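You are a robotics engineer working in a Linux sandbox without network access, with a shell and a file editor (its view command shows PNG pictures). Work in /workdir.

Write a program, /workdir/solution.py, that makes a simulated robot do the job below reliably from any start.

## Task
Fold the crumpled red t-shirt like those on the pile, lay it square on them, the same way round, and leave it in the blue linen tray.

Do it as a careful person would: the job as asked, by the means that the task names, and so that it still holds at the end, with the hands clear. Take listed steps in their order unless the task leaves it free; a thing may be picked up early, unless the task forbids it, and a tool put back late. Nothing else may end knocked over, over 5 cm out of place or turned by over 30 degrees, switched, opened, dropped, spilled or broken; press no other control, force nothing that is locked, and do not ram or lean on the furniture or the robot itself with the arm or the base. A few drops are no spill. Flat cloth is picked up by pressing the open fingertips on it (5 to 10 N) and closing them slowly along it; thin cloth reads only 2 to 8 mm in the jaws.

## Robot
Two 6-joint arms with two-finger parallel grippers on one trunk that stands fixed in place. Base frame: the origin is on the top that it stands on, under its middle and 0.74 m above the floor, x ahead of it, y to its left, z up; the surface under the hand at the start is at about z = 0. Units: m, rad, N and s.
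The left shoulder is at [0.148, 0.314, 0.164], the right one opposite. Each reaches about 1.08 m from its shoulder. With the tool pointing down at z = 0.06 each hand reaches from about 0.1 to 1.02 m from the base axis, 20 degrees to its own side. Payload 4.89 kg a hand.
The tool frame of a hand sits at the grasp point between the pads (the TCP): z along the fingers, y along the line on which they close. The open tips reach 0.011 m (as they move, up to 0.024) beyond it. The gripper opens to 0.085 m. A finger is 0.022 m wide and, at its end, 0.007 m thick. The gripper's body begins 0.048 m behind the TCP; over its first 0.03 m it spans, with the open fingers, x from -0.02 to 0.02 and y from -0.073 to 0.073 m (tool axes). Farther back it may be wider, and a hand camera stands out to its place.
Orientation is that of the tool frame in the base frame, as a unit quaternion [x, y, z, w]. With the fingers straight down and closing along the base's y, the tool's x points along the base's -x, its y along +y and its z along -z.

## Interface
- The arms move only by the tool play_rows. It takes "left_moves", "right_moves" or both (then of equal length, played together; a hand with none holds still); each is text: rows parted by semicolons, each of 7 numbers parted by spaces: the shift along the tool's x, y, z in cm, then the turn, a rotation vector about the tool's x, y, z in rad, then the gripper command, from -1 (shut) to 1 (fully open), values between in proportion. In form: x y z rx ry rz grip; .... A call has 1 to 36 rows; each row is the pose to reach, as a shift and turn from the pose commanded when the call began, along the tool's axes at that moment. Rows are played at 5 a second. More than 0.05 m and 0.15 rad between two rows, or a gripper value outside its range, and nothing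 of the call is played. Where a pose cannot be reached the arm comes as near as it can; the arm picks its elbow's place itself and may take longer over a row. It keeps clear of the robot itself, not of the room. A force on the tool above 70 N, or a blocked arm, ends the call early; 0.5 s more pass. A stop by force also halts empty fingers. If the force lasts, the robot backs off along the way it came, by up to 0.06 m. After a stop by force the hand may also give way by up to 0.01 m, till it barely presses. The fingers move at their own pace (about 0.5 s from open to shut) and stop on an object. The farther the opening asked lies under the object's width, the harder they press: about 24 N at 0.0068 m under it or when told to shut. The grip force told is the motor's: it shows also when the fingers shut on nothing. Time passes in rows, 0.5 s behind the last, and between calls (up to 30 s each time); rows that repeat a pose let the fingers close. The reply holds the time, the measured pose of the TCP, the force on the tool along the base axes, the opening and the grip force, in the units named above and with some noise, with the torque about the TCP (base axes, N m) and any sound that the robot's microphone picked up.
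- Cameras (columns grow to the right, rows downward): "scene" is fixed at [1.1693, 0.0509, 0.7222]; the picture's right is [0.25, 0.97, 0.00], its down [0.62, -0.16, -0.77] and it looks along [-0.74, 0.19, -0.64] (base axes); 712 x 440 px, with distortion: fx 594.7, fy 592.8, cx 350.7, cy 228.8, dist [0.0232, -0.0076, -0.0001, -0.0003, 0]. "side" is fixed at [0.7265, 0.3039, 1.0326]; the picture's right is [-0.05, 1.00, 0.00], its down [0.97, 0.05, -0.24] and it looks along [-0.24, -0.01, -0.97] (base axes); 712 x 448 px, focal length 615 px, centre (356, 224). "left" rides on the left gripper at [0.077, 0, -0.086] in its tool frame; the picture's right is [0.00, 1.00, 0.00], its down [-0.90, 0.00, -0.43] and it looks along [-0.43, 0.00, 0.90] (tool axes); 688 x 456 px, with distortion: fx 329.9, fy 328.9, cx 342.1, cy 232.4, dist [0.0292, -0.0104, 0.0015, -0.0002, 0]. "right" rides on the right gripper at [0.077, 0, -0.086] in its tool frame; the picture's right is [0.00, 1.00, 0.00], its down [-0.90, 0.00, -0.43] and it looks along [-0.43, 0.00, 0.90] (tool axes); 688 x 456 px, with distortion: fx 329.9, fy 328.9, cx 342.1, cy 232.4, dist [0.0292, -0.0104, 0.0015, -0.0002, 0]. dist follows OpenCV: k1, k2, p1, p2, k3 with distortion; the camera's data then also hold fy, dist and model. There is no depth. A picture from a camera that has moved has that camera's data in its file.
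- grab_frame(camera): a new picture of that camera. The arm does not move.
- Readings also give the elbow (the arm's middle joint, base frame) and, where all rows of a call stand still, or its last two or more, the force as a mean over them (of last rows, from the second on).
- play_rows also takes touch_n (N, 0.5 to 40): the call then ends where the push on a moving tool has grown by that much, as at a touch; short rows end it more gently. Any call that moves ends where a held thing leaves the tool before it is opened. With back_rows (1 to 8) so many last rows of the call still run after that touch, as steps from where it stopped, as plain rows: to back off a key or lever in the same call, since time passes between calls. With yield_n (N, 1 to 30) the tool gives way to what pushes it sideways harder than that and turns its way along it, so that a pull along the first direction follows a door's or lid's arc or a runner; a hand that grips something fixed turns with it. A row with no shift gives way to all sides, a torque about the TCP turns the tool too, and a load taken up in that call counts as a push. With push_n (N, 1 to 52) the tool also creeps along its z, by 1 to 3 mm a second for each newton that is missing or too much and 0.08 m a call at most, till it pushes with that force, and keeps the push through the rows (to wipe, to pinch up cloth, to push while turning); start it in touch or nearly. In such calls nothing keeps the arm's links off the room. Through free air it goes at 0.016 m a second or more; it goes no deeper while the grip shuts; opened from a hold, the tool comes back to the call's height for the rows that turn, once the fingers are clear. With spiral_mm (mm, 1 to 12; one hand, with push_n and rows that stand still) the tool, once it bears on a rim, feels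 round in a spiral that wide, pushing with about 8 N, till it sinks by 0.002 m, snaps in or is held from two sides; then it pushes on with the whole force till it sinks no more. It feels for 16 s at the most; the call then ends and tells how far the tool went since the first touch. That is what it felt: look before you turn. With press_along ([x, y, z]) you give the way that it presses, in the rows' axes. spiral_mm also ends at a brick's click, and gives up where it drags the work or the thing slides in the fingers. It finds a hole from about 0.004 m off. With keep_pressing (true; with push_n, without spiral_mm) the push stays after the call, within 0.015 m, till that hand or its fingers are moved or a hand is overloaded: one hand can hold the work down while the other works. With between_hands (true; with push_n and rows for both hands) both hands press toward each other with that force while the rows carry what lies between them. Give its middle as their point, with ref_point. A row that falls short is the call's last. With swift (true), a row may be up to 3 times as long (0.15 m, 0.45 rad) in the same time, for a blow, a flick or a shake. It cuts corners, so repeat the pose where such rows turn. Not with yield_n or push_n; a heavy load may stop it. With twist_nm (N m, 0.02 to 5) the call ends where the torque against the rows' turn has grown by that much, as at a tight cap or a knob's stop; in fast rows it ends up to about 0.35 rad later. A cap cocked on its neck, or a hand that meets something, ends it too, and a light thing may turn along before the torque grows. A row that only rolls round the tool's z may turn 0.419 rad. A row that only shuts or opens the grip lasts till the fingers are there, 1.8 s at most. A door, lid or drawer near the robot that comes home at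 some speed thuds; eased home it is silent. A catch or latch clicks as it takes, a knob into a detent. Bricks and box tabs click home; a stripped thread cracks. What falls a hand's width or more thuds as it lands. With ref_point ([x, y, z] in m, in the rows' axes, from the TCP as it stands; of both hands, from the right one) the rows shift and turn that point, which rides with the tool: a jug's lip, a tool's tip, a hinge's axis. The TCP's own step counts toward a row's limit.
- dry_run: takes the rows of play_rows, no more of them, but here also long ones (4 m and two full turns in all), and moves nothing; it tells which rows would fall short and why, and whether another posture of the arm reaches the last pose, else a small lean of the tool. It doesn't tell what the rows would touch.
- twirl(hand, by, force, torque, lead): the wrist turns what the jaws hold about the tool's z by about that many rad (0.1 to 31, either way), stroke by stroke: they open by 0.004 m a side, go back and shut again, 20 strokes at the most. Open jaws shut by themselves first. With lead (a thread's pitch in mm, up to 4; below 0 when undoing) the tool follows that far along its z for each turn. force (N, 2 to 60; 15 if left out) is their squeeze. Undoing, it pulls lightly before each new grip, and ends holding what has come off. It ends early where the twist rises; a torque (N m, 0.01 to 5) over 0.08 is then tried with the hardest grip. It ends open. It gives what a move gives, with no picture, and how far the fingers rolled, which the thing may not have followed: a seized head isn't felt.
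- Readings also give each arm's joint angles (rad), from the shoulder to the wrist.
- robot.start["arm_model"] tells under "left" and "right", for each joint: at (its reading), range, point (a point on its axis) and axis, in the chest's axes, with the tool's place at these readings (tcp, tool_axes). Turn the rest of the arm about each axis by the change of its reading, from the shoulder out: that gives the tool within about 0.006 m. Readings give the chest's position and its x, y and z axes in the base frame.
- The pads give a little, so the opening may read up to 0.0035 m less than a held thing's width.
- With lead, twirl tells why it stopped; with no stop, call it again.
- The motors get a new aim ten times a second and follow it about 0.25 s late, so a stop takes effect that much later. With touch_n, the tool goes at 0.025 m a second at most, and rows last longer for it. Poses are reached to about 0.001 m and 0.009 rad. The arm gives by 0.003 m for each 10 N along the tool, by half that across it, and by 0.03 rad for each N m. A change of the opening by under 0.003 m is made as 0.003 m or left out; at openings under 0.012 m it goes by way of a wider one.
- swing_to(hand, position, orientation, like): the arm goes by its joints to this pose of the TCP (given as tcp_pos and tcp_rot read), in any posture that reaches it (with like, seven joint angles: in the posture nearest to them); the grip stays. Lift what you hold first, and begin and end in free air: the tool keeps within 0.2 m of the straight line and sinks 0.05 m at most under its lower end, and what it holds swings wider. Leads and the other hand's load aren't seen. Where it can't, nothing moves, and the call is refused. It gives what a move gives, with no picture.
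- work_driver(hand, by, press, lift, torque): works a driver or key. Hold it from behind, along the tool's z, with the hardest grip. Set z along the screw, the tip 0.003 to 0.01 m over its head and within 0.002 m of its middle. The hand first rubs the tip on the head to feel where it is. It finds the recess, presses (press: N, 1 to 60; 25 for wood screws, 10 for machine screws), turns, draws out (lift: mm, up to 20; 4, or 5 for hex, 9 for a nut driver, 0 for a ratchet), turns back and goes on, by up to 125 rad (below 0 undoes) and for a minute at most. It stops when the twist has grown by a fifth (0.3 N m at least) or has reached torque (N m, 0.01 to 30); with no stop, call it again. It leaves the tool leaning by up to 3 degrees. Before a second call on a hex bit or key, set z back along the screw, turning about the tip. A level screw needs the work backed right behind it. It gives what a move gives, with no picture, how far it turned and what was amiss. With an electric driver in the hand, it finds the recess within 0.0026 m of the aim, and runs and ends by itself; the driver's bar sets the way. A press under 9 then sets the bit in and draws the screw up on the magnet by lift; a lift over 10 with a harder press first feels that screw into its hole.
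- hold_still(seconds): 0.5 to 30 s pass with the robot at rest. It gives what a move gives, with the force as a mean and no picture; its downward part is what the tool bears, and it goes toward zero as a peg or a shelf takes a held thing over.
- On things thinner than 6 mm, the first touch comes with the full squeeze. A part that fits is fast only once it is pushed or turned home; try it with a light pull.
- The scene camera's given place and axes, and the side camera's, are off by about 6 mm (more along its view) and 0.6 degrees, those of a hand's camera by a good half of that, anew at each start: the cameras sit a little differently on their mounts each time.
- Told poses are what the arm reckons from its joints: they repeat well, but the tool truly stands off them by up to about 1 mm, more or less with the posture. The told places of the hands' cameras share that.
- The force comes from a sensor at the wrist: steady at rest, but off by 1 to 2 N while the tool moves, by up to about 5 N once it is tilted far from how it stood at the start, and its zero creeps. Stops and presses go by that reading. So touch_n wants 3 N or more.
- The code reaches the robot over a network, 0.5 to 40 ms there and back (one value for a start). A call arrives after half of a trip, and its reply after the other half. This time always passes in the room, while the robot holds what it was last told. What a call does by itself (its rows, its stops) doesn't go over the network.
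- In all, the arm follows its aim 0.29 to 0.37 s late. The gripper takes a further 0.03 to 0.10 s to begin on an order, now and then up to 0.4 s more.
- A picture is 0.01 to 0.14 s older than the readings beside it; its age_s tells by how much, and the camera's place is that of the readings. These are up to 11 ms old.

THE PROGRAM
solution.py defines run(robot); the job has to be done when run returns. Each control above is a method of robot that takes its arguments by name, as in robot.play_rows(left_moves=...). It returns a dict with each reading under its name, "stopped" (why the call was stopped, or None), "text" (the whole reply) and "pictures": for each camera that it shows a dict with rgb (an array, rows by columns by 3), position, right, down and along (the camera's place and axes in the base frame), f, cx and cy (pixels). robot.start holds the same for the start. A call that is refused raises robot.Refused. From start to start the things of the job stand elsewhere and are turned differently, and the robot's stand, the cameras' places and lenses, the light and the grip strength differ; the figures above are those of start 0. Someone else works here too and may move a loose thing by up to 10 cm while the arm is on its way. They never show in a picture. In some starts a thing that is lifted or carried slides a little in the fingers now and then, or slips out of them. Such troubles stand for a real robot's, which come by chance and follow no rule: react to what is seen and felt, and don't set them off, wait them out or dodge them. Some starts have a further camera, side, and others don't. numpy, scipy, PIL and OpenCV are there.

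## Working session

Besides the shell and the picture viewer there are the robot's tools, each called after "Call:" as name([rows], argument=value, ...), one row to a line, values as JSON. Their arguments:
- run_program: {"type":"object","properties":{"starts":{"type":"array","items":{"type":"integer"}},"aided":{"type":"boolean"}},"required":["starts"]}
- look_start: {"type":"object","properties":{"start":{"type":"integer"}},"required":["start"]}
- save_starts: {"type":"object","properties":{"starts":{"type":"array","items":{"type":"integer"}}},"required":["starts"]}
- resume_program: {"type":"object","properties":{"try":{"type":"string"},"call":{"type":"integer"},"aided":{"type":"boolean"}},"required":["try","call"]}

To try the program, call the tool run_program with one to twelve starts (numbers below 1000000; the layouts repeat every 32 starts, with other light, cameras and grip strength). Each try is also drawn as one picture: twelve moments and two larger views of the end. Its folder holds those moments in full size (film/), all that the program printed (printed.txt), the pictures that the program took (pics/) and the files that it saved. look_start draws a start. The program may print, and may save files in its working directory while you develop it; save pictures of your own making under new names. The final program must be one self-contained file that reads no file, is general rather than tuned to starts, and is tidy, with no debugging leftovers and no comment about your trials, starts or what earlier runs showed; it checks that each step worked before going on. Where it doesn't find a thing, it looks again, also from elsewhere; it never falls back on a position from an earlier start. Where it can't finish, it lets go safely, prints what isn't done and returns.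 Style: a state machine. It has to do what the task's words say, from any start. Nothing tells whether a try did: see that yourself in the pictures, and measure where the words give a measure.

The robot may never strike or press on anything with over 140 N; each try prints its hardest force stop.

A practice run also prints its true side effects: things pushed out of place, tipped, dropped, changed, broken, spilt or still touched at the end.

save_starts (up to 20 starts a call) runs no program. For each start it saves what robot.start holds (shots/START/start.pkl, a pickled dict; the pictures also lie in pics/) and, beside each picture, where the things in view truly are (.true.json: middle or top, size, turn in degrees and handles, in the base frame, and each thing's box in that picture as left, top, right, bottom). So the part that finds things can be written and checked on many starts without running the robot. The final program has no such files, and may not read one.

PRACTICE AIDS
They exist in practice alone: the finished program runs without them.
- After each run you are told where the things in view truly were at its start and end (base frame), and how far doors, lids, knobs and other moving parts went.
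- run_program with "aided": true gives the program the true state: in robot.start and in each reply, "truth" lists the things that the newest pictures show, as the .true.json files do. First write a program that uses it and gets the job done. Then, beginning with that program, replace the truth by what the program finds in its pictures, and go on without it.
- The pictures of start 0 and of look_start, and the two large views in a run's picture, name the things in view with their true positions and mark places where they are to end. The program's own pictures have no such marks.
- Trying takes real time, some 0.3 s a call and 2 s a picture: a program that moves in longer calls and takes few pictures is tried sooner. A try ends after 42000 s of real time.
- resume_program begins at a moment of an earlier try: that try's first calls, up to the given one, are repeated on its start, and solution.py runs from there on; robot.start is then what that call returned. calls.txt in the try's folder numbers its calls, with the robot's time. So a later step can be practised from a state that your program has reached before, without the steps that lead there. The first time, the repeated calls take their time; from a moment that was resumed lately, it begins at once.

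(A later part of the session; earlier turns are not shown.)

```bash
cd /workdir && sed -n 1,470p src/c_job.py
```

```text
# ---------------------------------------------------------------- where and how to lay the shirt

DIAGONAL = 0.7
# The pairs of corners from which the shirt hangs open, with the cost of the creases that each leaves.
HOLD_COSTS = {("hem", "hem"): 0, ("hem", "shoulder"): 0, ("hem", "sleeve"): 10}
PACKET = 0.362
WAIST = SHIRT_LENGTH - PACKET
# How far a pinch draws an edge in, and how much cloth it and the crease take up together.
PINCH, GATHER = 0.021, 0.036
# The opening of the fingers on all four layers of the half folded shirt.
FOUR_LAYERS = 0.0055
HOVER = 0.1
# The robot's seconds after which no new round is begun, and after which the job is given up; troubles put up with.
LAST_ROUND, TIME_LIMIT, PATIENCE = 750, 1100, 20
FAST, CARRY, SLOW = 0.55, 0.33, 0.15
HANG_PLACE = np.array([0.48, 0.0])
CAMERA = np.array([0.077, 0, -0.086 - FINGERTIP])
PLACES = Frame(*(lambda x, y, angle: (np.c_[x.ravel(), y.ravel()], angle.ravel()))(
    *np.meshgrid(np.arange(0.1, 0.85, 0.02), np.arange(-0.45, 0.55, 0.02), np.arange(-24, 24) * PI / 24)))

# The path on which one side is folded in while the shirt is drawn flat.
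FOLD_BACK = [(CARRY, 0.5, 0.62), (CARRY, 0.46, 0.42), (0.38, 0.24, 0.2), (0.25, 0.035, 0.1), (SLOW, 0.1, 0.06),
             (SLOW, 0.14, 0.012)]
# The hands' zigzag over the pile: speed, distance back from the last place, height, and how much
# farther back they go for a shirt that is narrower than it should be.
ZIGZAG = [(CARRY, 0.087, 0.51, 1), (0.2, 0.345, 0.298, 1), (0.2, 0.16, 0.18, 0.4), (0.2, 0.033, 0.067, 0), (0.1, 0, 0.018, 0)]
# How far inside the pile's edge the hands end: the one at the shoulder, and the one at the waist.
LAST_INSETS = (0.011, 0.019)
# A hand scoops up all layers of a crease: how far in it grips, how much it is tilted, and how far it sweeps.
BITE, TILT, SWEEP = 0.036, 0.45, 0.027

# How a held shirt comes to lie: the hands' speed and places at each stage, the way that they draw it,
# the points that it then covers, and how far the opened fingers stroke on to unroll what they had gathered.
Layout = namedtuple("Layout", "stages way cover stroke", defaults=[0.0])
# A layout put somewhere, a name for the hold, and the places where the hands pinch.
Option = namedtuple("Option", "cost layout frame hold points", defaults=[None, None])
# The half folded shirt: the places to take it by, the middle of its length, and how far out its free side lies.
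Packet = namedtuple("Packet", "grasps middle breadth")


def ramp(value, easy, limit):
    """A cost that begins at an easy value, grows steeply near a limit and has no bound a little beyond it."""
    square = np.maximum((value - easy) / (limit - easy), 0) ** 2
    return np.where(square > 1.5, np.inf, square + 2 * square * square * square)


def reach_effort(hand, point, height=0.0):
    """A rough cost of having a hand at a place."""
    own, other = (length(point - BASES[h][:2]) for h in (hand, OTHER[hand]))
    return (ramp(np.hypot(own, max(height - 0.16, 0)), 0.85, 1.04) + ramp(own, 0.34, 0.24)
            + ramp(other, 0.33, 0.2) + ramp(length(point), 0.3, 0.14) + 5 * ramp(point[..., 0], 0.2, -0.15))


def effort(left, right, heights=(0.0, 0.0)):
    """A rough cost of having both hands at places."""
    crossed = np.abs(wrap(bearing(left - right) - bearing((left + right) / 2 + [0.3, 0]) - PI / 2))
    return sum(map(reach_effort, HANDS, (left, right), heights)) + ramp(crossed, 0.7, 2.2)


def either_way(*pairs):
    """The cost of taking both hands through pairs of places, whichever hand takes which."""
    return np.minimum(sum(effort(a, b) for a, b in pairs), sum(effort(b, a) for a, b in pairs))


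def drawn_flat(ends, way, depth, cover, path=None):
    """The layout of a shirt that hangs by two points and is drawn over the table until they are at their ends.

    The path gives the hands' speed, distance short of the ends, and height.
    """
    path = path or [(CARRY, depth + 0.05, depth + 0.04), (CARRY, 0.86 * depth, 0.8 * depth),
                    (0.38, 0.42 * depth, 0.35 * depth), (0.3, 0.06, 0.035), (SLOW, 0, 0.012)]
    return Layout([(speed, lifted({hand: end - back * unit(way) for hand, end in ends.items()}, height))
                   for speed, back, height in path], way, cover)


def turned_over(starts, ends, rise, height):
    """The stages that take two held points over to their ends in low arcs."""
    return [(SLOW if angle > 3 else 0.28,
             {hand: np.array([*(start + (ends[hand] - start) * (1 - math.cos(angle)) / 2),
                              height + rise * length(ends[hand] - start) * math.sin(angle)])
              for hand, start in starts.items()}) for angle in np.linspace(0, PI, 7)[1:]]


def rough_layouts(span):
    """The layouts of a shirt that is held by any two points."""
    depth = np.interp(span, [0.5, 0.72], [0.62, 0.47])
    cover = cover_points(np.array([[0, span / 2], [0, -span / 2], [-depth, -0.17], [-depth, 0.17]]))
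    return [drawn_flat({"left": np.array([0, y]), "right": np.array([0, -y])}, 0.0, depth, cover)
            for y in (span / 2, -span / 2)]


def hold_of(corners):
    """The kinds of two corners, if the shirt hangs open from them."""
    kinds, sides = zip(*sorted(corners))
    return kinds if kinds in HOLD_COSTS and (sides[0] == sides[1]) == (kinds[0] != kinds[1]) else None


def flat_layout(corners):
    """The layout of a shirt that is held by its hem or by one side."""
    ends = dict(zip(HANDS, map(grasp_place, corners)))
    way = bearing(ends["left"] - ends["right"]) + PI / 2
    way += PI * ((COVER.mean(0) - ends["left"]) @ unit(way) > 0)
    cover = COVER[(COVER - ends["left"]) @ unit(way) < 0.04]
    return drawn_flat(ends, way, ((ends["left"] - OUTLINE) @ unit(way)).max() - 0.015, cover)


def creased_layout(corners):
    """The layout of a shirt that is held by one side, which is folded in as it comes down."""
    side = corners[0][1]
    ends = dict(zip(HANDS, map(grasp_place, corners)))
    cover = cover_points(folded_outline(side, 0))
    return drawn_flat(ends, side * PI / 2, None, cover, FOLD_BACK)._replace(stroke=-0.03)


def spanned(layout, span):
    """The layout with the hands a given distance apart."""
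    stages = [(speed, spaced((ends["left"] + ends["right"])[:2] / 2, bearing(ends["left"] - ends["right"]), span,
                             ends["left"][2])) for speed, ends in layout.stages]
    return layout._replace(stages=stages)


def folded_places(places, side):
    """Where places on one side go when it is folded in."""
    return np.c_[places[:, 0], side * np.minimum(2 * SIDE_FOLD + GATHER - side * places[:, 1], SIDE_FOLD - 0.038)]


def hem_places(side):
    """Where the hem is pinched once one side is folded in."""
    return np.array([[INSET, side * (SIDE_FOLD - INSET)], [INSET, -side * 0.2]])


def raised_places(places):
    """Where places on the hem go when it is brought up over the waist, and a little farther if they fall short."""
    along = 2 * WAIST - GATHER - places[:, 0]
    return np.c_[along + np.clip(0.53 - along, 0, 0.02) + [0, 0.01], places[:, 1] + 0.004 * np.sign(places[0, 1])]


def usual_packet(side):
    """The half folded shirt as it should be, held on its folded side at the shoulder and at the waist."""
    grasps = np.array([[0.56, side * (SIDE_FOLD - BITE)], [WAIST + 0.042, side * (SIDE_FOLD - BITE)]])
    return Packet(grasps, WAIST + PACKET / 2, HALF_OUTLINE[0, 1])


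def pile_layout(hands, side, packet):
    """The layout, in the pile's frame, of the half folded shirt that is held at two places on its crease."""
    along = packet.middle - packet.grasps[:, 0] + [-0.008, 0.002]
    lack = np.clip(HALF_OUTLINE[0, 1] - packet.breadth, -0.03, 0.015)
    stages = [(speed, {hand: np.array([x, side * (PILE_HALF[1] - inset - back - gain * lack), PILE_TOP + height])
                       for hand, x, inset in zip(hands, along, LAST_INSETS)}) for speed, back, height, gain in ZIGZAG]
    return Layout(stages, side * PI / 2, PILE_OUTLINE)


def stage_effort(points, frames):
    return effort(*(frames.world(points[hand]) for hand in HANDS), [points[hand][2] for hand in HANDS])


def placements(layout, room, goal):
    """Options of frames in which the shirt could be laid out, the best first."""
    def kept(frames, cost):
        return Frame(frames.origin[cost < np.inf], frames.angle[cost < np.inf]), cost[cost < np.inf]

    way, across = unit(layout.way), unit(layout.way + PI / 2)
    farthest, *_, last = sorted((points for _, points in layout.stages), key=lambda points: points["left"][:2] @ way)
    frames = PLACES.moved(-layout.cover.mean(0))
    frames, cost = kept(frames, stage_effort(last, frames))
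    for end in last.values():
        cost += ramp(room.free(frames.world(end)), 0.06, 0.02)
        cost += ramp(room.off_tray(frames.world(end[:2] - 0.1 * way)), 0.06, 0.02)
    frames, cost = kept(frames, cost + stage_effort(farthest, frames))
    spread = (layout.cover - farthest["left"][:2]) @ across
    curtain = frames.world(farthest["left"][:2] + np.linspace(spread.min(), spread.max(), 9)[:, None, None] * across)
    cost += 3 * ramp(off_robot(curtain).min(0), 0.16, 0.06) + ramp(room.off_counter(curtain).min(0), 0.15, 0.05)
    frames, cost = kept(frames, cost)
    points = frames.world(layout.cover[:, None])
    off = (room.on_table(points) < 0).mean(0)
    cost += 3 * ramp(off, 0, 0.3) + 25 * off
    cost += 3 * ramp(room.off_tray(points).min(0), 0.04, -0.03) + 3 * ramp(off_robot(points).min(0), 0.05, 0)
    frames, cost = kept(frames, cost)
    cost += goal(frames)
    return [Option(cost[k], layout, Frame(frames.origin[k], frames.angle[k]))
            for k in np.argsort(cost)[:36:3] if cost[k] < np.inf]


def trail_lines(hand, room):
    """Frames along whose x a hand could trail the shirt, whose far end comes to lie a little past their origin."""
    start, end = PLACES.world([-0.08, 0]), PLACES.world([0.7, 0])
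    cost = reach_effort(hand, start, 0.82) + 2 * ramp(room.on_table(start), 0.12, -0.03) + ramp(-end[:, 0], -0.35, -0.15)
    cost += 3 * ramp(room.on_table(end), 0.06, -0.12) + 4 * ramp(room.off_tray(PLACES.world([0.47, 0])), 0.2, 0.04)
    for x in (0.02, 0.3):
        cost += effort(**{hand: end, OTHER[hand]: PLACES.world([x, 0])}) / 2
    for x in (-0.02, 0.14, 0.3):
        cost += 2 * ramp(room.free(PLACES.world([x, 0])), 0.15, 0.04)
    for x in (0.4, 0.55, 0.7):
        cost += ramp(off_robot(PLACES.world([x, 0])), 0.22, 0.1)
    return [Frame(PLACES.origin[k], PLACES.angle[k]) for k in np.argsort(cost)[:30:2] if cost[k] < np.inf]


def pair_step(speed, left, right, grip=SHUT, tilt=None, rests=False, pause=0.0):
    """A step of both hands, which head along the line between them; a tilt points their fingers off it that way."""
    yaw = wrap(bearing(np.subtract(left, right)), PI / 2)
    leans = ANY_LEAN if tilt is None else BOTH_TIPS_DOWN + [0, np.dot(tilt, unit(yaw + PI / 2))]
    return Step(speed, {hand: Aim(point, yaw, grip, leans, rests) for hand, point in zip(HANDS, (left, right))}, pause)


def lifted(points, height):
    return {hand: np.array([*point[:2], height]) for hand, point in points.items()}


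def shifted(points, across, rise=0.0):
    return {hand: point + [*across, rise] for hand, point in points.items()}


def descent(points, grip=AJAR, tilt=(0, 0)):
    """Steps that bring the open fingers of both hands down on two places."""
    return [pair_step(speed, **shifted(points, (0, 0), rise), grip=grip, tilt=tilt, rests=True)
            for speed, rise in [(FAST, HOVER), (0.25, 0.025), (0.08, 0)]]


def square_on(steps):
    return [step._replace(aims={hand: aim._replace(square=True) for hand, aim in step.aims.items()}) for step in steps]


def spaced(middle, angle, span, height):
    return lifted({"left": middle + unit(angle) * span / 2, "right": middle - unit(angle) * span / 2}, height)


def carry_steps(points, middle, target, clearance):
    """Steps that lift two held points above the middle of the cloth and swing them round to above a target."""
    (start, line), (end, final) = (((p["left"] + p["right"])[:2] / 2, (p["left"] - p["right"])[:2])
                                   for p in (points, target))
    first, last = wrap(bearing(line), PI / 2), wrap(bearing(final), PI / 2)
    route = [(start + 0.4 * (middle - start), first, 0.3)]
    route += [(middle + share * (end - middle), first + share * (last - first), 1) for share in np.linspace(0, 1, 4)]
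    steps = []
    for centre, angle, rise in route:
        ends = spaced(centre, angle, length(line) + rise * (length(final) - length(line)), 0)
        for hand in HANDS:
            ends[hand][2] = (1 - rise) * points[hand][2] + rise * (target[hand][2] + clearance)
        steps.append(pair_step(CARRY, **ends))
    return steps


def placed_stages(layout, frame):
    return [(speed, {hand: np.array([*frame.world(p), p[2]]) for hand, p in ends.items()}) for speed, ends in layout.stages]


def lay_legs(option):
    """Legs that let the held shirt down and let go of it."""
    stages, stroke = placed_stages(option.layout, option.frame), option.layout.stroke
    onward = stroke * unit(option.frame.angle + option.layout.way)
    release = [(SLOW, 0, 0, NARROW, 0.4), (SLOW, 0.15, 0.005, NARROW, 0), (0.1, 1, 0.005, NARROW, 0)]
    release = (release if stroke else [(SLOW, 0, 0, AJAR, 0.35)]) + [(CARRY, 1, 0.11, AJAR, 0)]
    return [[pair_step(speed, **ends) for speed, ends in stages],
            [pair_step(speed, **shifted(stages[-1][1], share * onward, rise), grip=grip, pause=pause)
             for speed, share, rise, grip, pause in release]]


def hanging_legs(points, middle, option, slack=0.0):
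    """Legs that hang the shirt from two held points above where it is to be let down, do so, and let go of it.

    The hands get no farther apart on the way there than they are at first.
    """
    ends = placed_stages(option.layout, option.frame)[0][1]
    line = ends["left"] - ends["right"]
    span = min(length(line) - slack, length(points["left"] - points["right"]) + 0.01)
    target = spaced((ends["left"] + ends["right"])[:2] / 2, bearing(line), span, ends["left"][2])
    carry = carry_steps(points, middle, target, 0.03) + [pair_step(0.07, **target)] * (not slack)
    return [carry, *lay_legs(option)]


def drape_legs(points, inward, layout, pile, last_tilt):
    """Legs that scoop up a crease at two points, peel it off the table, carry it to the pile, drape it and let go."""
    stages = placed_stages(layout, pile)
    back, peeled = -unit(pile.angle + layout.way), shifted(points, 0.1 * inward, 0.17)
    peel = [pair_step(SLOW, **shifted(points, 0.005 * inward, 0.04), tilt=TILT * inward),
            pair_step(0.25, **peeled, tilt=TILT * inward)]
    carry = carry_steps(peeled, (peeled["left"] + peeled["right"])[:2] / 2 + 0.1 * inward, stages[0][1], 0.04)
    down = [pair_step(speed, **ends, tilt=last_tilt * back if k > 2 else None) for k, (speed, ends) in enumerate(stages)]
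    let_go = [pair_step(speed, **shifted(stages[-1][1], -away * back, rise), grip=NARROW, tilt=tilt, pause=pause)
              for speed, away, rise, tilt, pause in [(SLOW, 0, 0.004, last_tilt * back, 0.4),
                                                     (0.08, 0.03, 0.025, last_tilt * back, 0), (CARRY, 0.02, 0.11, None, 0)]]
    scoop = descent(shifted(points, -SWEEP * inward, -0.001), WIDE, TILT * inward)
    return [square_on(scoop), square_on(peel),
            carry + [down[0]._replace(speed=0.12, pause=0.6)], down[1:], let_go]


def push_ways(tray, axis, distance, gap):
    """Ways to set the open fingertips beside the tray and push it along one of its axes.

    On its left the hand leans over the tray, as the counter overhangs there.
    """
    way = np.eye(2)[axis] * np.sign(distance)
    lean, slant, aside = (0.42, 0.24, 0.02) if way[1] < 0 else (-0.12, -0.1, 0)
    side = Frame(tray.world([aside, 0] - way * (TRAY_HALF[axis] + 0.0115)), tray.angle + bearing(way))

    def at(speed, ahead, height, turn):
        aim = Aim([*side.world([ahead + slant * height, 0]), height], side.angle + turn, WIDE,
                  np.array([[-lean * math.cos(turn), 0]]), True)
        return Step(speed, {"left": aim})

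    end = abs(distance)
    return [([at(FAST, -0.008, 0.19, turn), at(0.25, -gap, 0.05, turn)], [at(0.1, -gap, 0.002, turn)],
             [at(0.1, end, 0.002, turn), at(0.1, end - 0.02, 0.006, turn), at(0.3, end - 0.03, 0.19, turn)])
            for turn in (0, PI)]


def camera_aim(place, target, yaw):
    """The aim that puts a hand's camera at a place, with a target in the part of its picture that is clear."""
    offset = Frame(place[:2], yaw).local(target)
    lean = math.atan2(length(offset), place[2]) * unit(bearing(offset)) + [-0.22, 0]
    point = place - attitude(np.array([[0, 0, 0, yaw, *lean]])).apply(CAMERA)[0]
    return Aim(point, yaw, OPEN, lean[None])


def reach_steps(hand, place, yaw, height):
    """Steps that bring one hand's open fingers down on a place, while the other hand goes to rest."""
    steps = [Step(speed, {hand: Aim([*place, height + rise], yaw, AJAR, BOTH_TIPS_DOWN, True)})
             for speed, rise in [(FAST, 0.15), (0.25, 0.027), (0.08, 0)]]
    steps[0].aims[OTHER[hand]] = rest_aim(OTHER[hand])
    return steps


def swing_steps(hand, points, yaw, pause=0.0):
    """Steps that take one holding hand through points, while the other hand goes to rest."""
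    steps = [Step(CARRY, {hand: Aim(point, yaw, SHUT)}) for point in points]
    return [Step(CARRY, {**steps[0].aims, OTHER[hand]: rest_aim(OTHER[hand])}, pause), *steps[1:]]


def rest_aim(hand):
    return Aim(BASES[hand] + [0.34, 0, 0.26], 0.0, OPEN)


# ---------------------------------------------------------------- the job

class Job:
    """The state machine: each state does one step and returns the next state."""

    def __init__(self, robot):
        self.robot = robot
        fixed = [p["position"] for name, p in robot.start["pictures"].items() if name not in HANDS]
        self.room = Room(fixed)
        self.arms = Arms(robot, self.room)
        self.home = self.pile = None
        self.cramped = False
        self.cloth = self.shirt = self.laid = self.side = self.packet = self.carriers = None
        self.holder = self.line = self.span = self.option = self.finals = None
        self.expected = HANG_PLACE
        self.corners, self.holds, self.tried = {}, [], []
        self.trailings = self.scoops = self.drapes = self.misses = 0
        self.restart = self.survey
        self.undone = {"folded": "the shirt is not folded on the pile"}

    def late(self, seconds):
        return self.arms.reply["clock"] - self.robot.start["clock"] > seconds

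    # ------------------------------------------------------------ looking

    def look(self, targets, height, keep=(), aside=(0, 0)):
        """Views from above some targets, one for each hand named; the other hand rests or keeps still."""
        for pull, drop, turn in itertools.product((0, 0.08, 0.16, 0.26), (0, 0.07), (PI / 2, 2.3, 0.5)):
            aims = {hand: rest_aim(hand) for hand in HANDS if hand not in keep}
            for hand, target in targets.items():
                outward = target - BASES[hand][:2]
                place = target + aside - unit(bearing(outward)) * pull * np.sign(length(outward) - 0.4)
                aims[hand] = camera_aim(np.array([*place, height - drop]), target, turn * np.sign(BASES[hand][1]))
            try:
                self.arms.go(Step(FAST, aims), period=2 * PI)
            except NoWay:
                continue
            return [View(self.robot.grab_frame(camera=hand)["pictures"][hand], hand, self.arms) for hand in targets]
        raise NoWay("there is no place to look from")

    def look_around(self, centre, height=0.68, spread=0.17):
        centre = np.clip(centre, [0.3, -0.25], [0.7, 0.3])
        return self.look({"left": centre + [0, spread], "right": centre - [0, spread]}, height)

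    def see_cloth(self, height=0.68, spread=0.17):
        """Looks where the shirt is expected, and again from above what shows of it if that is not all."""
        views = self.look_around(self.expected, height, spread)
        if tray_strays(views, self.room):
            self.follow_tray()
        for centre in ([0.35, 0.2], [0.6, -0.15], None):
            try:
                self.cloth = Cloth(views, self.room)
                if self.cloth.hidden < 0.0005 or centre is None:
                    break
                centre = (self.cloth.centre + centre) / 2
            except Unseen:
                if centre is None:
                    raise
            views += self.look_around(centre)
        self.expected = self.cloth.centre
        return self.cloth

    def see_tray(self):
        """Finds the tray from above its right side, where the pile does not hide its rim."""
        for height in (0.62, 0.7, 0.55):
            views = self.look({"left": self.room.tray.origin}, height, aside=(0, -0.09))
            tray, seen = find_tray(views, self.room.tray)
            self.room.tray = Frame(tray.origin, wrap(2 * tray.angle, 2 * self.room.tray.angle) / 2)
            if seen > 0.95:
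                break
        return views

    def follow_tray(self):
        """Finds the tray again; if someone else has moved it, it belongs where they put it."""
        before = self.room.tray
        views = self.see_tray()
        tray = self.room.tray
        if length(tray.origin - before.origin) > 0.025:
            self.home, self.pile = (Frame(tray.world(before.local(frame.origin)), frame.angle + tray.angle - before.angle)
                                    for frame in (self.home, self.pile))
        return views

    # ------------------------------------------------------------ handling

    def first(self, choices, legs, **settings):
        """The first of some choices whose legs the arms can serve, with these planned."""
        for choice in choices:
            try:
                return choice, self.arms.plan(*legs(choice), **settings)[1]
            except NoWay:
                continue
        raise NoWay("the arms cannot make the move")

    def choose(self, options, legs, **settings):
        """The cheapest option whose legs the arms can serve, with these planned."""
        return self.first(sorted(options, key=lambda option: option.cost)[:16], legs, **settings)

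    def easiest(self, ways, **settings):
        """The one of some ways to make a move, each given as legs of steps, that strains the arms least, planned."""
        def cost(legs):
            try:
                return self.arms.plan(*legs, **settings)[0]
            except NoWay:
                return np.inf

        return self.arms.plan(*min(ways, key=cost), **settings)[1]

    def stretch(self, limit):
        """Moves the hands apart until the cloth between them is taut; returns their distance."""
        left, right = map(self.arms.point, HANDS)
        angle = bearing(left - right)

        def legs(aside):
            return [[pair_step(0.05, **spaced((left + right)[:2] / 2 + aside * unit(angle), angle, limit, left[2]))]]

        self.arms.follow(self.first((0, 0.025, -0.025, 0.05, -0.05), legs)[1][0], touch_n=4)
        return length(self.arms.point("left") - self.arms.point("right"))

    def lay(self, option, legs):
        """Follows legs that end with letting go of the shirt, and notes how it should lie."""
        arms = self.arms
        for leg in legs[:-1]:
            arms.follow(leg)
        self.shirt, self.expected = option.frame, option.frame.world(option.layout.cover.mean(0))
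        self.laid = np.array([arms.point(hand)[:2] for hand in HANDS])
        self.holds.append(option.hold)
        arms.holding.clear()
        arms.follow(legs[-1])

    def turn_over(self, options):
        """Pinches two places of the lying shirt and turns them over by the cheapest option, which it returns."""
        option, legs = self.choose(options, lambda option: [descent(option.points), *lay_legs(option)],
                                   twists=(0, -0.6, 0.6, PI / 2))
        self.arms.follow(legs[0])
        self.arms.pinch(HANDS, unit(option.frame.angle + option.layout.way))
        self.lay(option, legs[1:])
```

```bash
cd /workdir && sed -n 470,940p src/c_job.py
```

```text
        self.lay(option, legs[1:])
        return option

    def fold_options(self, shirt, places, targets, arc, cover, hold, cost=0.0):
        """Options for turning two places of the lying shirt over to their targets, with either hand at each."""
        options, way = [], bearing((targets - places).mean(0))
        for hands in (HANDS, HANDS[::-1]):
            starts, ends = dict(zip(hands, places + PINCH * unit(way))), dict(zip(hands, targets))
            total = cost + sum(effort(**{hand: shirt.world(p[hand]) for hand in HANDS}) for p in (starts, ends))
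            points = lifted(dict(zip(hands, shirt.world(places))), 0.002)
            if min(self.room.free(shirt.world(places))) > 0.003:
                options.append(Option(total, Layout(turned_over(starts, ends, *arc), way, cover, 0.045), shirt, hold, points))
        return options

    def move_tray(self, target, tolerance=0.022):
        """Pushes the tray with the left hand's fingertips until its middle is at a place.

        On its way toward the arm's foot, it first goes aside.
        """
        gaps = itertools.cycle((0.01, 0.017, 0.005))
        gap = next(gaps)
        for _ in range(6):
            views = self.see_tray()
            tray = self.room.tray
            error = tray.local(target)
            if np.abs(error).max() < tolerance:
                return views
            axis = 1 if error[0] < -0.2 and error[1] > 0.012 else int(np.abs(error).argmax())
            approach, sink, push = self.easiest(push_ways(tray, axis, error[axis], gap), period=2 * PI,
                                                room=self.room.for_pushing())
            self.arms.follow(approach)
            if self.arms.follow(sink, touch_n=6) and self.arms.lowest("left") > 0.006:
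                gap = next(gaps)
                self.arms.go(Step(SLOW, {"left": self.arms.here("left", self.arms.backward("left", 0.12))}),
                             room=self.room.for_pushing())
                continue
            self.arms.follow(push)
            self.room.tray = tray.moved(np.eye(2)[axis] * error[axis])
        raise Trouble("the tray does not go where it is pushed")

    # ------------------------------------------------------------ what makes a place good for the next step

    def diagonal_goal(self, frames):
        """A doubled shirt should have each end of its fold, and the corner opposite, where the hands can take them."""
        sides = [(frames.world([0, y * self.span / 2]), frames.world([-0.42, y * 0.12])) for y in (-1, 1)]
        return sum(np.minimum(3 * ramp(self.room.free(far), 0.05, -0.05) + 2 * either_way((end, far)), 8)
                   for end, far in sides)

    def open_goal(self, frames, face_up):
        """A shirt that is only spread should lie where the hands can take it again and lay it on its face."""
        cost = np.full(len(frames.angle), 25.0)
        for corners, options in self.finals.items():
            if options:
                places = [frames.world(grasp_place((kind, -side if face_up else side))) for kind, side in corners]
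                grasp = 2 * effort(*places) + sum(ramp(self.room.free(place), 0.05, 0.015) for place in places)
                cost = np.minimum(cost, grasp + options[0].cost + HOLD_COSTS[hold_of(corners)])
        return cost + 8

    def flat_goal(self, frames, corners):
        """A shirt on its face should lie where a side can be folded in; a held shoulder lets its sleeve fall over."""
        costs = []
        for side in [side for side in (1, -1) if ("shoulder", side) not in corners]:
            places = np.array([grasp_place((kind, side)) for kind in ("hem", "sleeve")])
            starts, ends = (frames.world(p[:, None]) for p in (places, folded_places(places, side)))
            cost = either_way(starts, ends) + 2 * ramp(self.room.free(starts), 0.06, 0.012).sum(0)
            open_to = cost < np.inf
            cost[open_to] += self.fold_goal(Frame(frames.origin[open_to], frames.angle[open_to]), side)
            costs.append(cost)
        again = sum((length(frames.world(PRINT) - old.world(PRINT)) < 0.1) & (np.abs(wrap(frames.angle - old.angle)) < 0.3)
                    for old in self.tried)
        return np.min(costs, 0) + 0.7 * again ** 2

    def fold_goal(self, frames, side):
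        """A shirt with one side folded in should lie where its hem can be brought up and its crease be taken."""
        hem = hem_places(side)
        hem, ends = (frames.world(places[:, None]) for places in (hem, raised_places(hem)))
        top = frames.world(np.array([[SHIRT_LENGTH, 0.07], [SHIRT_LENGTH, -0.07], [SHOULDER, side * SIDE_FOLD],
                                     [SHOULDER, -side * SIDE_FOLD]])[:, None])
        cost = either_way(hem, ends) + 2 * ramp(self.room.free(hem), 0.08, 0.015).sum(0)
        return cost + 2 * ramp(self.room.free(top), 0.06, 0.0).sum(0) + self.docks(frames, side)[1].min(0)

    def docks(self, shirts, side):
        """Places for the tray, with the hands that take half folded shirts there, and the cost of each for each shirt."""
        rim = shirts.world(rim_points(folded_outline(side, WAIST), 0.12)[:, None])
        grasps, wrists = (shirts.world(usual_packet(side).grasps[:, None] + [0, side * out]) for out in (0.03, 0.1))
        ways, costs = [], []
        for hands, shift in itertools.product((HANDS, HANDS[::-1]), np.arange(0, 0.4, 0.03)):
            dock = self.home.moved([0, -shift])
            cost = sum(8 * reach_effort(hand, dock.world(points[hand]), points[hand][2])
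                       for _, points in pile_layout(hands, side, usual_packet(side)).stages for hand in HANDS) + 2 * shift + 0.5 * (shift > 0)
            if cost < np.inf or not ways:
                ways.append((dock, hands))
                costs.append(cost + effort(**dict(zip(hands, grasps)))
                             + 3 * ramp(outside_box(dock.local(rim), TRAY_HALF).min(0), 0.07, 0.01)
                             + 3 * ramp(outside_box(dock.local(wrists), TRAY_HALF).min(0), 0.06, 0.01))
        return ways, np.array(costs)

    def plan_drape(self, hands, pile, room):
        points = lifted(dict(zip(hands, self.shirt.world(self.packet.grasps))), 0.0)
        legs = partial(drape_legs, points, -self.side * self.shirt.y, pile_layout(hands, self.side, self.packet), pile)
        return self.first((0.45, 0.2, 0), legs, twists=(0, -0.25, 0.25, -0.45, 0.45), room=room)[1]

    def last_holds(self):
        """Options for laying the shirt on its face, by the corners that the left and the right hand hold."""
        holds = [corners for corners in itertools.permutations(CORNERS, 2) if hold_of(corners)]
        if self.cramped:
            return {corners: placements(creased_layout(corners), self.room, partial(self.fold_goal, side=corners[0][1]))
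                    for corners in holds if hold_of(corners) == ("hem", "shoulder")}
        return {corners: placements(flat_layout(corners), self.room, partial(self.flat_goal, corners=corners))
                for corners in holds}

    def berth(self):
        """Where the tray waits while the shirt is spread: at home, or beside the left arm's foot if room is short."""
        x, y = self.home.local(BASES["left"])
        return self.home.world([x + 0.06, max(y + 0.265, 0)]) if self.cramped else self.home.origin

    def tray_away(self):
        return np.abs(self.room.tray.local(self.berth())).max() > 0.04

    # ------------------------------------------------------------ states

    def survey(self):
        """Finds the table, the tray and the pile."""
        views = self.look_around(np.array([0.45, 0.05]), 0.72, 0.24)
        try:
            self.room.tray = find_tray(views)[0]
        except Unseen:
            views += self.look_around(np.array([0.3, 0.3])) + self.look_around(np.array([0.6, -0.2]))
            self.room.tray = find_tray(views)[0]
        above = self.see_tray()
        self.pile = find_pile(above, self.room.tray)
        self.room.tray = self.home = Frame(self.room.tray.origin, wrap(2 * self.room.tray.angle, 2 * self.pile.angle) / 2)
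        self.room.table, self.room.table_half = find_table(views + above, self.home)
        self.cramped = not any(self.last_holds().values())
        self.restart = self.make_room
        self.cloth = Cloth(views + above, self.room)
        self.expected = self.cloth.centre
        return self.pull_out if self.cloth.area < 0.12 and not self.cramped else self.make_room

    def assess(self):
        """Looks how the shirt lies and chooses what to do with it."""
        try:
            cloth = self.see_cloth()
        except Unseen:
            return self.take_back
        laid, self.laid, self.trailings = self.laid, None, 0
        drawn = laid is not None and self.holds[-1] in HOLD_COSTS
        angles = [self.shirt.angle] if drawn else np.arange(12) * PI / 6
        self.shirt, likeness = cloth.match([OUTLINE] + [fallen(OUTLINE, side) for side in (1, -1) if drawn], angles) if cloth.area > 0.2 else (None, 0)
        if likeness > (0.7 if drawn else 0.8):
            self.shirt, misfit = cloth.align(self.shirt, BODY_RIM)
            self.corners = {name: cloth.grasp_near(self.shirt.world(place), self.shirt.angle + way, 0.12)
                            for name, (place, way) in CORNERS.items()}
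            if not cloth.face_up and not np.any(misfit > np.where(BODY_RIM[:, 0] > 0.5, 0.025, 0.085)):
                return self.fold_side
        else:
            self.corners = cloth.as_laid(laid) if laid is not None else {}
        return self.spread if len(self.corners) > 1 else self.pull_out

    def pull_out(self):
        """Pinches a tip of the heap and lifts it."""
        if self.cloth.area < 0.12:
            self.see_cloth(0.5, 0.13)
        tips = [(self.cloth.grasp_near(tip, way, 0.01), way) for tip, way in self.cloth.tips()]
        hems = [(place, bearing(place - self.cloth.centre)) for (kind, _), place in self.corners.items()
                if kind == "hem" and place is not None]
        choices = [(hem, "left") for hem in hems] + list(itertools.product(tips[self.misses % 3:] + tips, HANDS))
        choices = [(tip, hand) for tip, hand in choices if self.room.free(tip[0]) > 0.01]

        def legs(choice):
            (place, way), hand = choice
            return reach_steps(hand, place, way, 0.003), swing_steps(hand, [[*(place + self.cloth.centre) / 2, 0.3]], way)

        (_, self.holder), (approach, rise) = self.first(choices, legs, twists=(0, -0.5, 0.5, -1, 1))
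        self.arms.follow(approach)
        self.arms.pinch([self.holder])
        self.arms.follow(rise)
        return self.put_down if self.tray_away() else self.trail

    def trail(self):
        """Hangs the shirt from one hand and trails it on the table, so that its lowest corner ends farthest off."""
        hand = self.holder

        def legs(line):
            points = [[*line.world([x, 0]), z] for x, z in [(-0.08, 0.82), (0.3, 0.52), (0.6, 0.3), (0.7, 0.27)]]
            return [swing_steps(hand, points, bearing(line.world([0.3, 0]) - BASES[hand][:2]), 0.6)]

        self.line, (leg,) = self.first(trail_lines(hand, self.room), legs, twists=(0, -0.8, 0.8, PI / 2), loose=[hand])
        self.arms.follow(leg)
        self.trailings += 1
        return self.take_far_end

    def take_far_end(self):
        """Takes the trailing end with the free hand and stretches the shirt between the hands."""
        arms, line, hand = self.arms, self.line, OTHER[self.holder]
        cloth = Cloth(self.look({hand: line.world([0.16, 0])}, 0.6, keep=[self.holder]), self.room)
        tip = cloth.rim[(cloth.rim @ line.x).argmin()]
        if sample(cloth.clear, tip - 0.02 * line.x) < 0.5:
            raise Trouble("the shirt's far end is not in sight")
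        held = {self.holder: arms.point(self.holder), **lifted({hand: cloth.grasp_near(tip, line.angle + PI, 0.01)}, 0.003)}
        span = min(length(held["left"] - held["right"]) + 0.05, 0.74)
        hopeful = span > 0.6 or self.trailings > 2
        down = [Step(step.speed, {hand: step.aims[hand]}) for step in descent(held)]
        hang = carry_steps(held, HANG_PLACE, spaced(HANG_PLACE, PI / 2, span if hopeful else 0.3, 0.62), 0)
        approach, hang = arms.plan(down, hang, twists=(0, -0.8, 0.8, PI / 2), loose=[self.holder])[1]
        arms.follow(approach)
        arms.pinch([hand])
        arms.follow(hang)
        if hopeful:
            self.span = self.stretch(0.82) - 0.025
            if self.span > DIAGONAL or self.trailings > 2:
                return self.lay_open
        return self.let_hang(hand)

    def let_hang(self, hand):
        """Leaves the shirt that both hands hold to one of them."""
        arms = self.arms
        line = arms.point("left") - arms.point("right")
        if length(line) > 0.33:
            arms.go(pair_step(CARRY, **spaced(HANG_PLACE, bearing(line), 0.3, 0.7)))
        arms.release([OTHER[hand]], rise=0)
        self.holder = hand
        return self.trail

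    def lay_open(self):
        """Lays the shirt down from the two corners by which it is stretched."""
        options = [option._replace(hold="diagonal") for layout in rough_layouts(self.span)
                   for option in placements(layout, self.room, self.diagonal_goal)]
        points = {hand: self.arms.point(hand) for hand in HANDS}
        self.lay(*self.choose(options, partial(hanging_legs, points, HANG_PLACE)))
        return self.assess

    def spread(self):
        """Hangs the shirt from two corners, if it can so that it comes to lie on its face."""
        places = {name: p for name, p in self.corners.items() if p is not None and self.room.free(p) > 0.008}
        self.finals = self.last_holds()
        options = []
        for names, mirror in itertools.product(itertools.permutations(places, 2), (1, -1)):
            hold = hold_of(names)
            cost = effort(*(places[name] for name in names)) + HOLD_COSTS.get(hold, np.inf) + 2 * max(self.holds[-3:].count(hold) - 1, 0)
            if cost < np.inf:
                corners = tuple((kind, side * mirror) for kind, side in names)
                face_up = self.cloth.face_up == (mirror > 0)
                found = [] if face_up else self.finals.get(corners, [])
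                if not found and not self.cramped:
                    found = placements(flat_layout(corners), self.room, partial(self.open_goal, face_up=face_up))
                points = lifted(dict(zip(HANDS, (places[name] for name in names))), 0.003)
                options += [option._replace(cost=cost + option.cost + 0.3 * rank, hold=hold, points=points)
                            for rank, option in enumerate(found)]
        middle = np.clip(self.cloth.centre, HANG_PLACE - [0.06, 0.2], HANG_PLACE + 0.1)
        try:
            self.option, legs = self.choose(
                options, lambda option: [descent(option.points), *hanging_legs(option.points, middle, option, 0.04)],
                twists=(0, -0.7, 0.7, PI / 2))
        except NoWay:
            return self.pull_out
        self.arms.follow(legs[0])
        self.arms.pinch(HANDS)
        self.arms.follow(legs[1])
        return self.draw_flat

    def draw_flat(self):
        """Stretches the hanging shirt and draws it over the table until it lies flat."""
        ends = self.option.layout.stages[0][1]
        span = length(ends["left"] - ends["right"])
        taut = min(self.stretch(span + 0.04) - 0.015, span + 0.01)
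        if taut < span - 0.11:
            return self.let_hang("left")
        options = [self.option._replace(layout=spanned(self.option.layout, width)) for width in (taut, taut - 0.025)]
        self.lay(*self.first(options, lay_legs))
        self.tried.append(self.shirt)
        self.side = int(np.sign(self.option.layout.way))
        return self.fold_hem if self.cramped else self.assess

    def fold_side(self):
        """Folds one side in over the back, by its hem corner and its sleeve."""
        options = []
        for side in (1, -1):
            places = [self.corners[kind, side] for kind in ("hem", "sleeve")]
            if all(place is not None for place in places) and side * self.shirt.local(places[1])[1] > 0.29:
                shirt = self.cloth.straightened(self.shirt, side)
                places = shirt.local(places)
                cost = min(self.fold_goal(Frame([shirt.origin], np.array([shirt.angle])), side)[0], 99)
                options += self.fold_options(shirt, places, folded_places(places, side), (0.27, 0.012),
                                             folded_outline(side, 0), side, cost)
        try:
            self.side = self.turn_over(options).hold
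        except NoWay:
            return self.spread
        return self.fold_hem

    def fold_hem(self):
        """Checks the folded side, and brings the hem up to the shoulders."""
        cloth, side = self.see_cloth(), self.side
        outline = folded_outline(side, 0)
        shirt, likeness = cloth.match([outline, fallen(outline, -side)], [self.shirt.angle])
        self.shirt = shirt = cloth.squared(shirt, side, (0.06, 0.18, 0.3, 0.42, 0.54))
        self.corners = {name: cloth.grasp_near(shirt.world(place), shirt.angle + way, 0.12)
                        for name, (place, way) in CORNERS.items() if name[1] != side}
        if likeness < 0.85 or cloth.face_up or cloth.lettered:
            return self.spread
        places = hem_places(side)
        places[1, 1] = -side * min(cloth.edge(shirt, (0.07, 0), (0, -side)) - 0.025, 0.2)
        places[:, 0] = [0.12 - cloth.edge(shirt, (0.12, y), (-1, 0)) + INSET for y in places[:, 1]]
        try:
            self.turn_over(self.fold_options(shirt, places, raised_places(places), (0.3, 0.018),
                                             folded_outline(side, WAIST), "waist"))
        except NoWay:
            return self.spread
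        self.scoops = 0
        return self.measure

    def measure(self):
        """Checks the half folded shirt and finds the places to take it by."""
        cloth, side = self.see_cloth(0.55, 0.13), self.side
        outline = folded_outline(side, WAIST)
        shirt, likeness = cloth.match([outline, fallen(outline, -side)], [self.shirt.angle])
        if likeness < 0.8:
            raise Trouble("the hem is not folded up neatly")
        angle = np.clip(self.shirt.angle, shirt.angle - 0.07, shirt.angle + 0.07)
        self.shirt = shirt = cloth.squared(Frame(shirt.world(PRINT), angle).moved(-PRINT), side, (0.35, 0.41, 0.47, 0.53, 0.59), 0.02)
        waists = [0.45 - cloth.edge(shirt, (0.45, side * y), (-1, 0)) for y in (0.1, -0.1)]
        hem = max(shirt.local(self.laid), key=lambda place: side * place[1])[0]
        grasps = [(x, side * (min(cloth.edge(shirt, (x, 0), (0, side)), SIDE_FOLD + 0.004) - BITE - 0.004 * self.scoops))
                  for x in (hem + 0.018 - 0.012 * self.scoops, waists[0] + 0.042)]
        self.packet = Packet(np.array(grasps), (SHIRT_LENGTH + np.mean(waists)) / 2,
                             cloth.edge(shirt, (waists[1] + 0.045, 0), (0, -side)))
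        return self.fetch_tray

    def fetch_tray(self):
        """Brings the tray to a place where both hands can drape the shirt on its pile."""
        self.follow_tray()
        ways, costs = self.docks(self.shirt, self.side)
        room = copy.copy(self.room)
        for k in np.argsort(costs[:, 0])[:min(np.isfinite(costs).sum(), 10)]:
            room.tray, self.carriers = ways[k]
            try:
                self.plan_drape(self.carriers, room.tray, room)
            except NoWay:
                continue
            self.pile = find_pile(self.move_tray(room.tray.origin), self.room.tray)
            return self.drape
        self.tried += [self.shirt] * 2
        raise NoWay("the arms cannot take the shirt to the pile")

    def drape(self):
        """Lifts the shirt by its folded side and lets it down on the pile in a zigzag that tucks the other side under."""
        arms = self.arms
        approach, peel, *legs = self.plan_drape(self.carriers, self.pile, self.room)
        arms.follow(approach)
        arms.pinch(HANDS, -self.side * self.shirt.y, 4)
        arms.follow(peel)
        if self.scoops < 2 and (min(map(arms.gap, HANDS)) < FOUR_LAYERS or self.left_behind()):
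            self.scoops += 1
            arms.follow(Leg(raised(peel.poses[::-1], [0.006]), peel.seconds[-1] - peel.seconds[::-1]))
            arms.release()
            return self.measure
        self.lay(Option(0, Layout([], 0, PILE_OUTLINE), self.pile, "crease"), legs)
        self.drapes += 1
        self.restart = self.check
        return self.check

    def left_behind(self):
        """Whether cloth still lies where the shoulder was before the folded side was peeled off the table."""
        hand = self.carriers[0]
        plan = Plan([View(self.robot.grab_frame(camera=hand)["pictures"][hand], hand, self.arms)], 0.006)
        spot = self.shirt.world(inner_points(box([0.04, 0.02]), 0.005) + [0.56, self.side * 0.11])
        return sample(plan.red, spot).mean() > 0.5 * sample(plan.seen, spot).mean()

    def check(self):
        """Looks whether the shirt lies square on the pile; if not, and while there is time, it is folded anew."""
        flaws = packet_flaws(self.follow_tray(), self.pile)
        worst = max(flaws, key=flaws.get)
        if flaws[worst] < 0.9 + 0.1 * self.drapes:
            del self.undone["folded"]
        elif self.late(LAST_ROUND):
            self.undone["folded"] = f"the shirt lies on the pile, but {worst}"
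        else:
            print(f"check: {worst}")
            self.restart = self.make_room
            return self.take_back
        return self.finish

    def take_back(self):
        """Feels for the shirt on the pile, pinches it and lifts it off."""
        arms = self.arms
        spots = np.roll([(-0.1, -0.08), (0.0, 0.0), (0.1, 0.08), (0.1, -0.08), (-0.1, 0.08)], -self.misses, 0)

        def legs(choice):
            place, hand = choice
            down = reach_steps(hand, place, self.pile.angle, PILE_TOP + 0.05)
            sink = Step(0.1, {hand: down[-1].aims[hand]._replace(point=[*place, PILE_TOP + 0.003])})
            return down, [sink], swing_steps(hand, [[*place, 0.3]], self.pile.angle)

        (_, hand), (approach, sink, rise) = self.first(itertools.product(self.pile.world(spots), HANDS), legs,
                                                       room=self.room.for_pushing())
        arms.follow(approach)
        arms.follow(sink, touch_n=4)
        arms.pinch([hand])
        arms.follow(rise)
        return self.put_down

    def put_down(self):
        """Lets the shirt down in a heap where the table has the most room."""
        arms = self.arms
        hand = max(arms.holding, key=lambda holder: arms.point(holder)[2])
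        if len(arms.holding) > 1:
            arms.release([OTHER[hand]], rise=0)
        places = np.unique(PLACES.origin, axis=0)
        cost = reach_effort(hand, places, 0.6) + length(places - HANG_PLACE) - 20 * np.minimum(self.room.free(places), 0.25)

        def legs(choice):
            place, height = choice
            above = arms.point(hand)[:2] + 0.2 * (place - arms.point(hand)[:2])
            return [swing_steps(hand, [[*above, height], [*place, height], [*place, 0.14]], arms.pose[hand][YAW])]

        (self.expected, _), (leg,) = self.first(itertools.product(places[np.argsort(cost)[:40:8]], (0.72, 0.55, 0.4)), legs,
                                                twists=(0, -0.8, 0.8, PI / 2), loose=[hand])
        arms.follow(leg)
        arms.release([hand])
        return self.restart

    def make_room(self):
        """Pushes the tray out of the way of the spreading."""
        if self.tray_away():
            self.follow_tray()
            self.move_tray(self.berth(), 0.04)
        return self.assess

    def finish(self):
        """Puts the tray back and takes the hands away."""
        self.restart = self.finish
        if self.home is not None and length(self.room.tray.origin - self.home.origin) > 0.022:
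            self.undone["tray"] = "the tray is not back in its place"
            self.move_tray(self.home.origin)
        self.undone.pop("tray", None)
        self.arms.go(Step(FAST, {hand: rest_aim(hand) for hand in HANDS}), period=2 * PI)

    def recover(self):
        """Puts down what the hands still hold and begins again with a look."""
        arms = self.arms
        self.laid = None
        raised_hands = [hand for hand in arms.holding if arms.point(hand)[2] > 0.15]
        if raised_hands and self.misses <= PATIENCE:
            return self.put_down
        arms.release()
        return self.restart

    def step(self, state):
        """Runs a state and returns the next one, or nothing once the job has ended."""
        if state in (self.survey, self.assess, self.check) and (self.late(TIME_LIMIT) or self.misses >= PATIENCE):
            return self.finish
        try:
            return state()
        except Exception as trouble:
            print(f"{state.__name__}: {trouble}")
            self.misses += 1
            return self.recover if self.misses < PATIENCE + 5 else None


def run(robot):
    job = Job(robot)
    state = job.survey
    while state:
        state = job.step(state)
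    print("not done: " + "; ".join(job.undone.values()) if job.undone else "the shirt lies folded on the pile")
```

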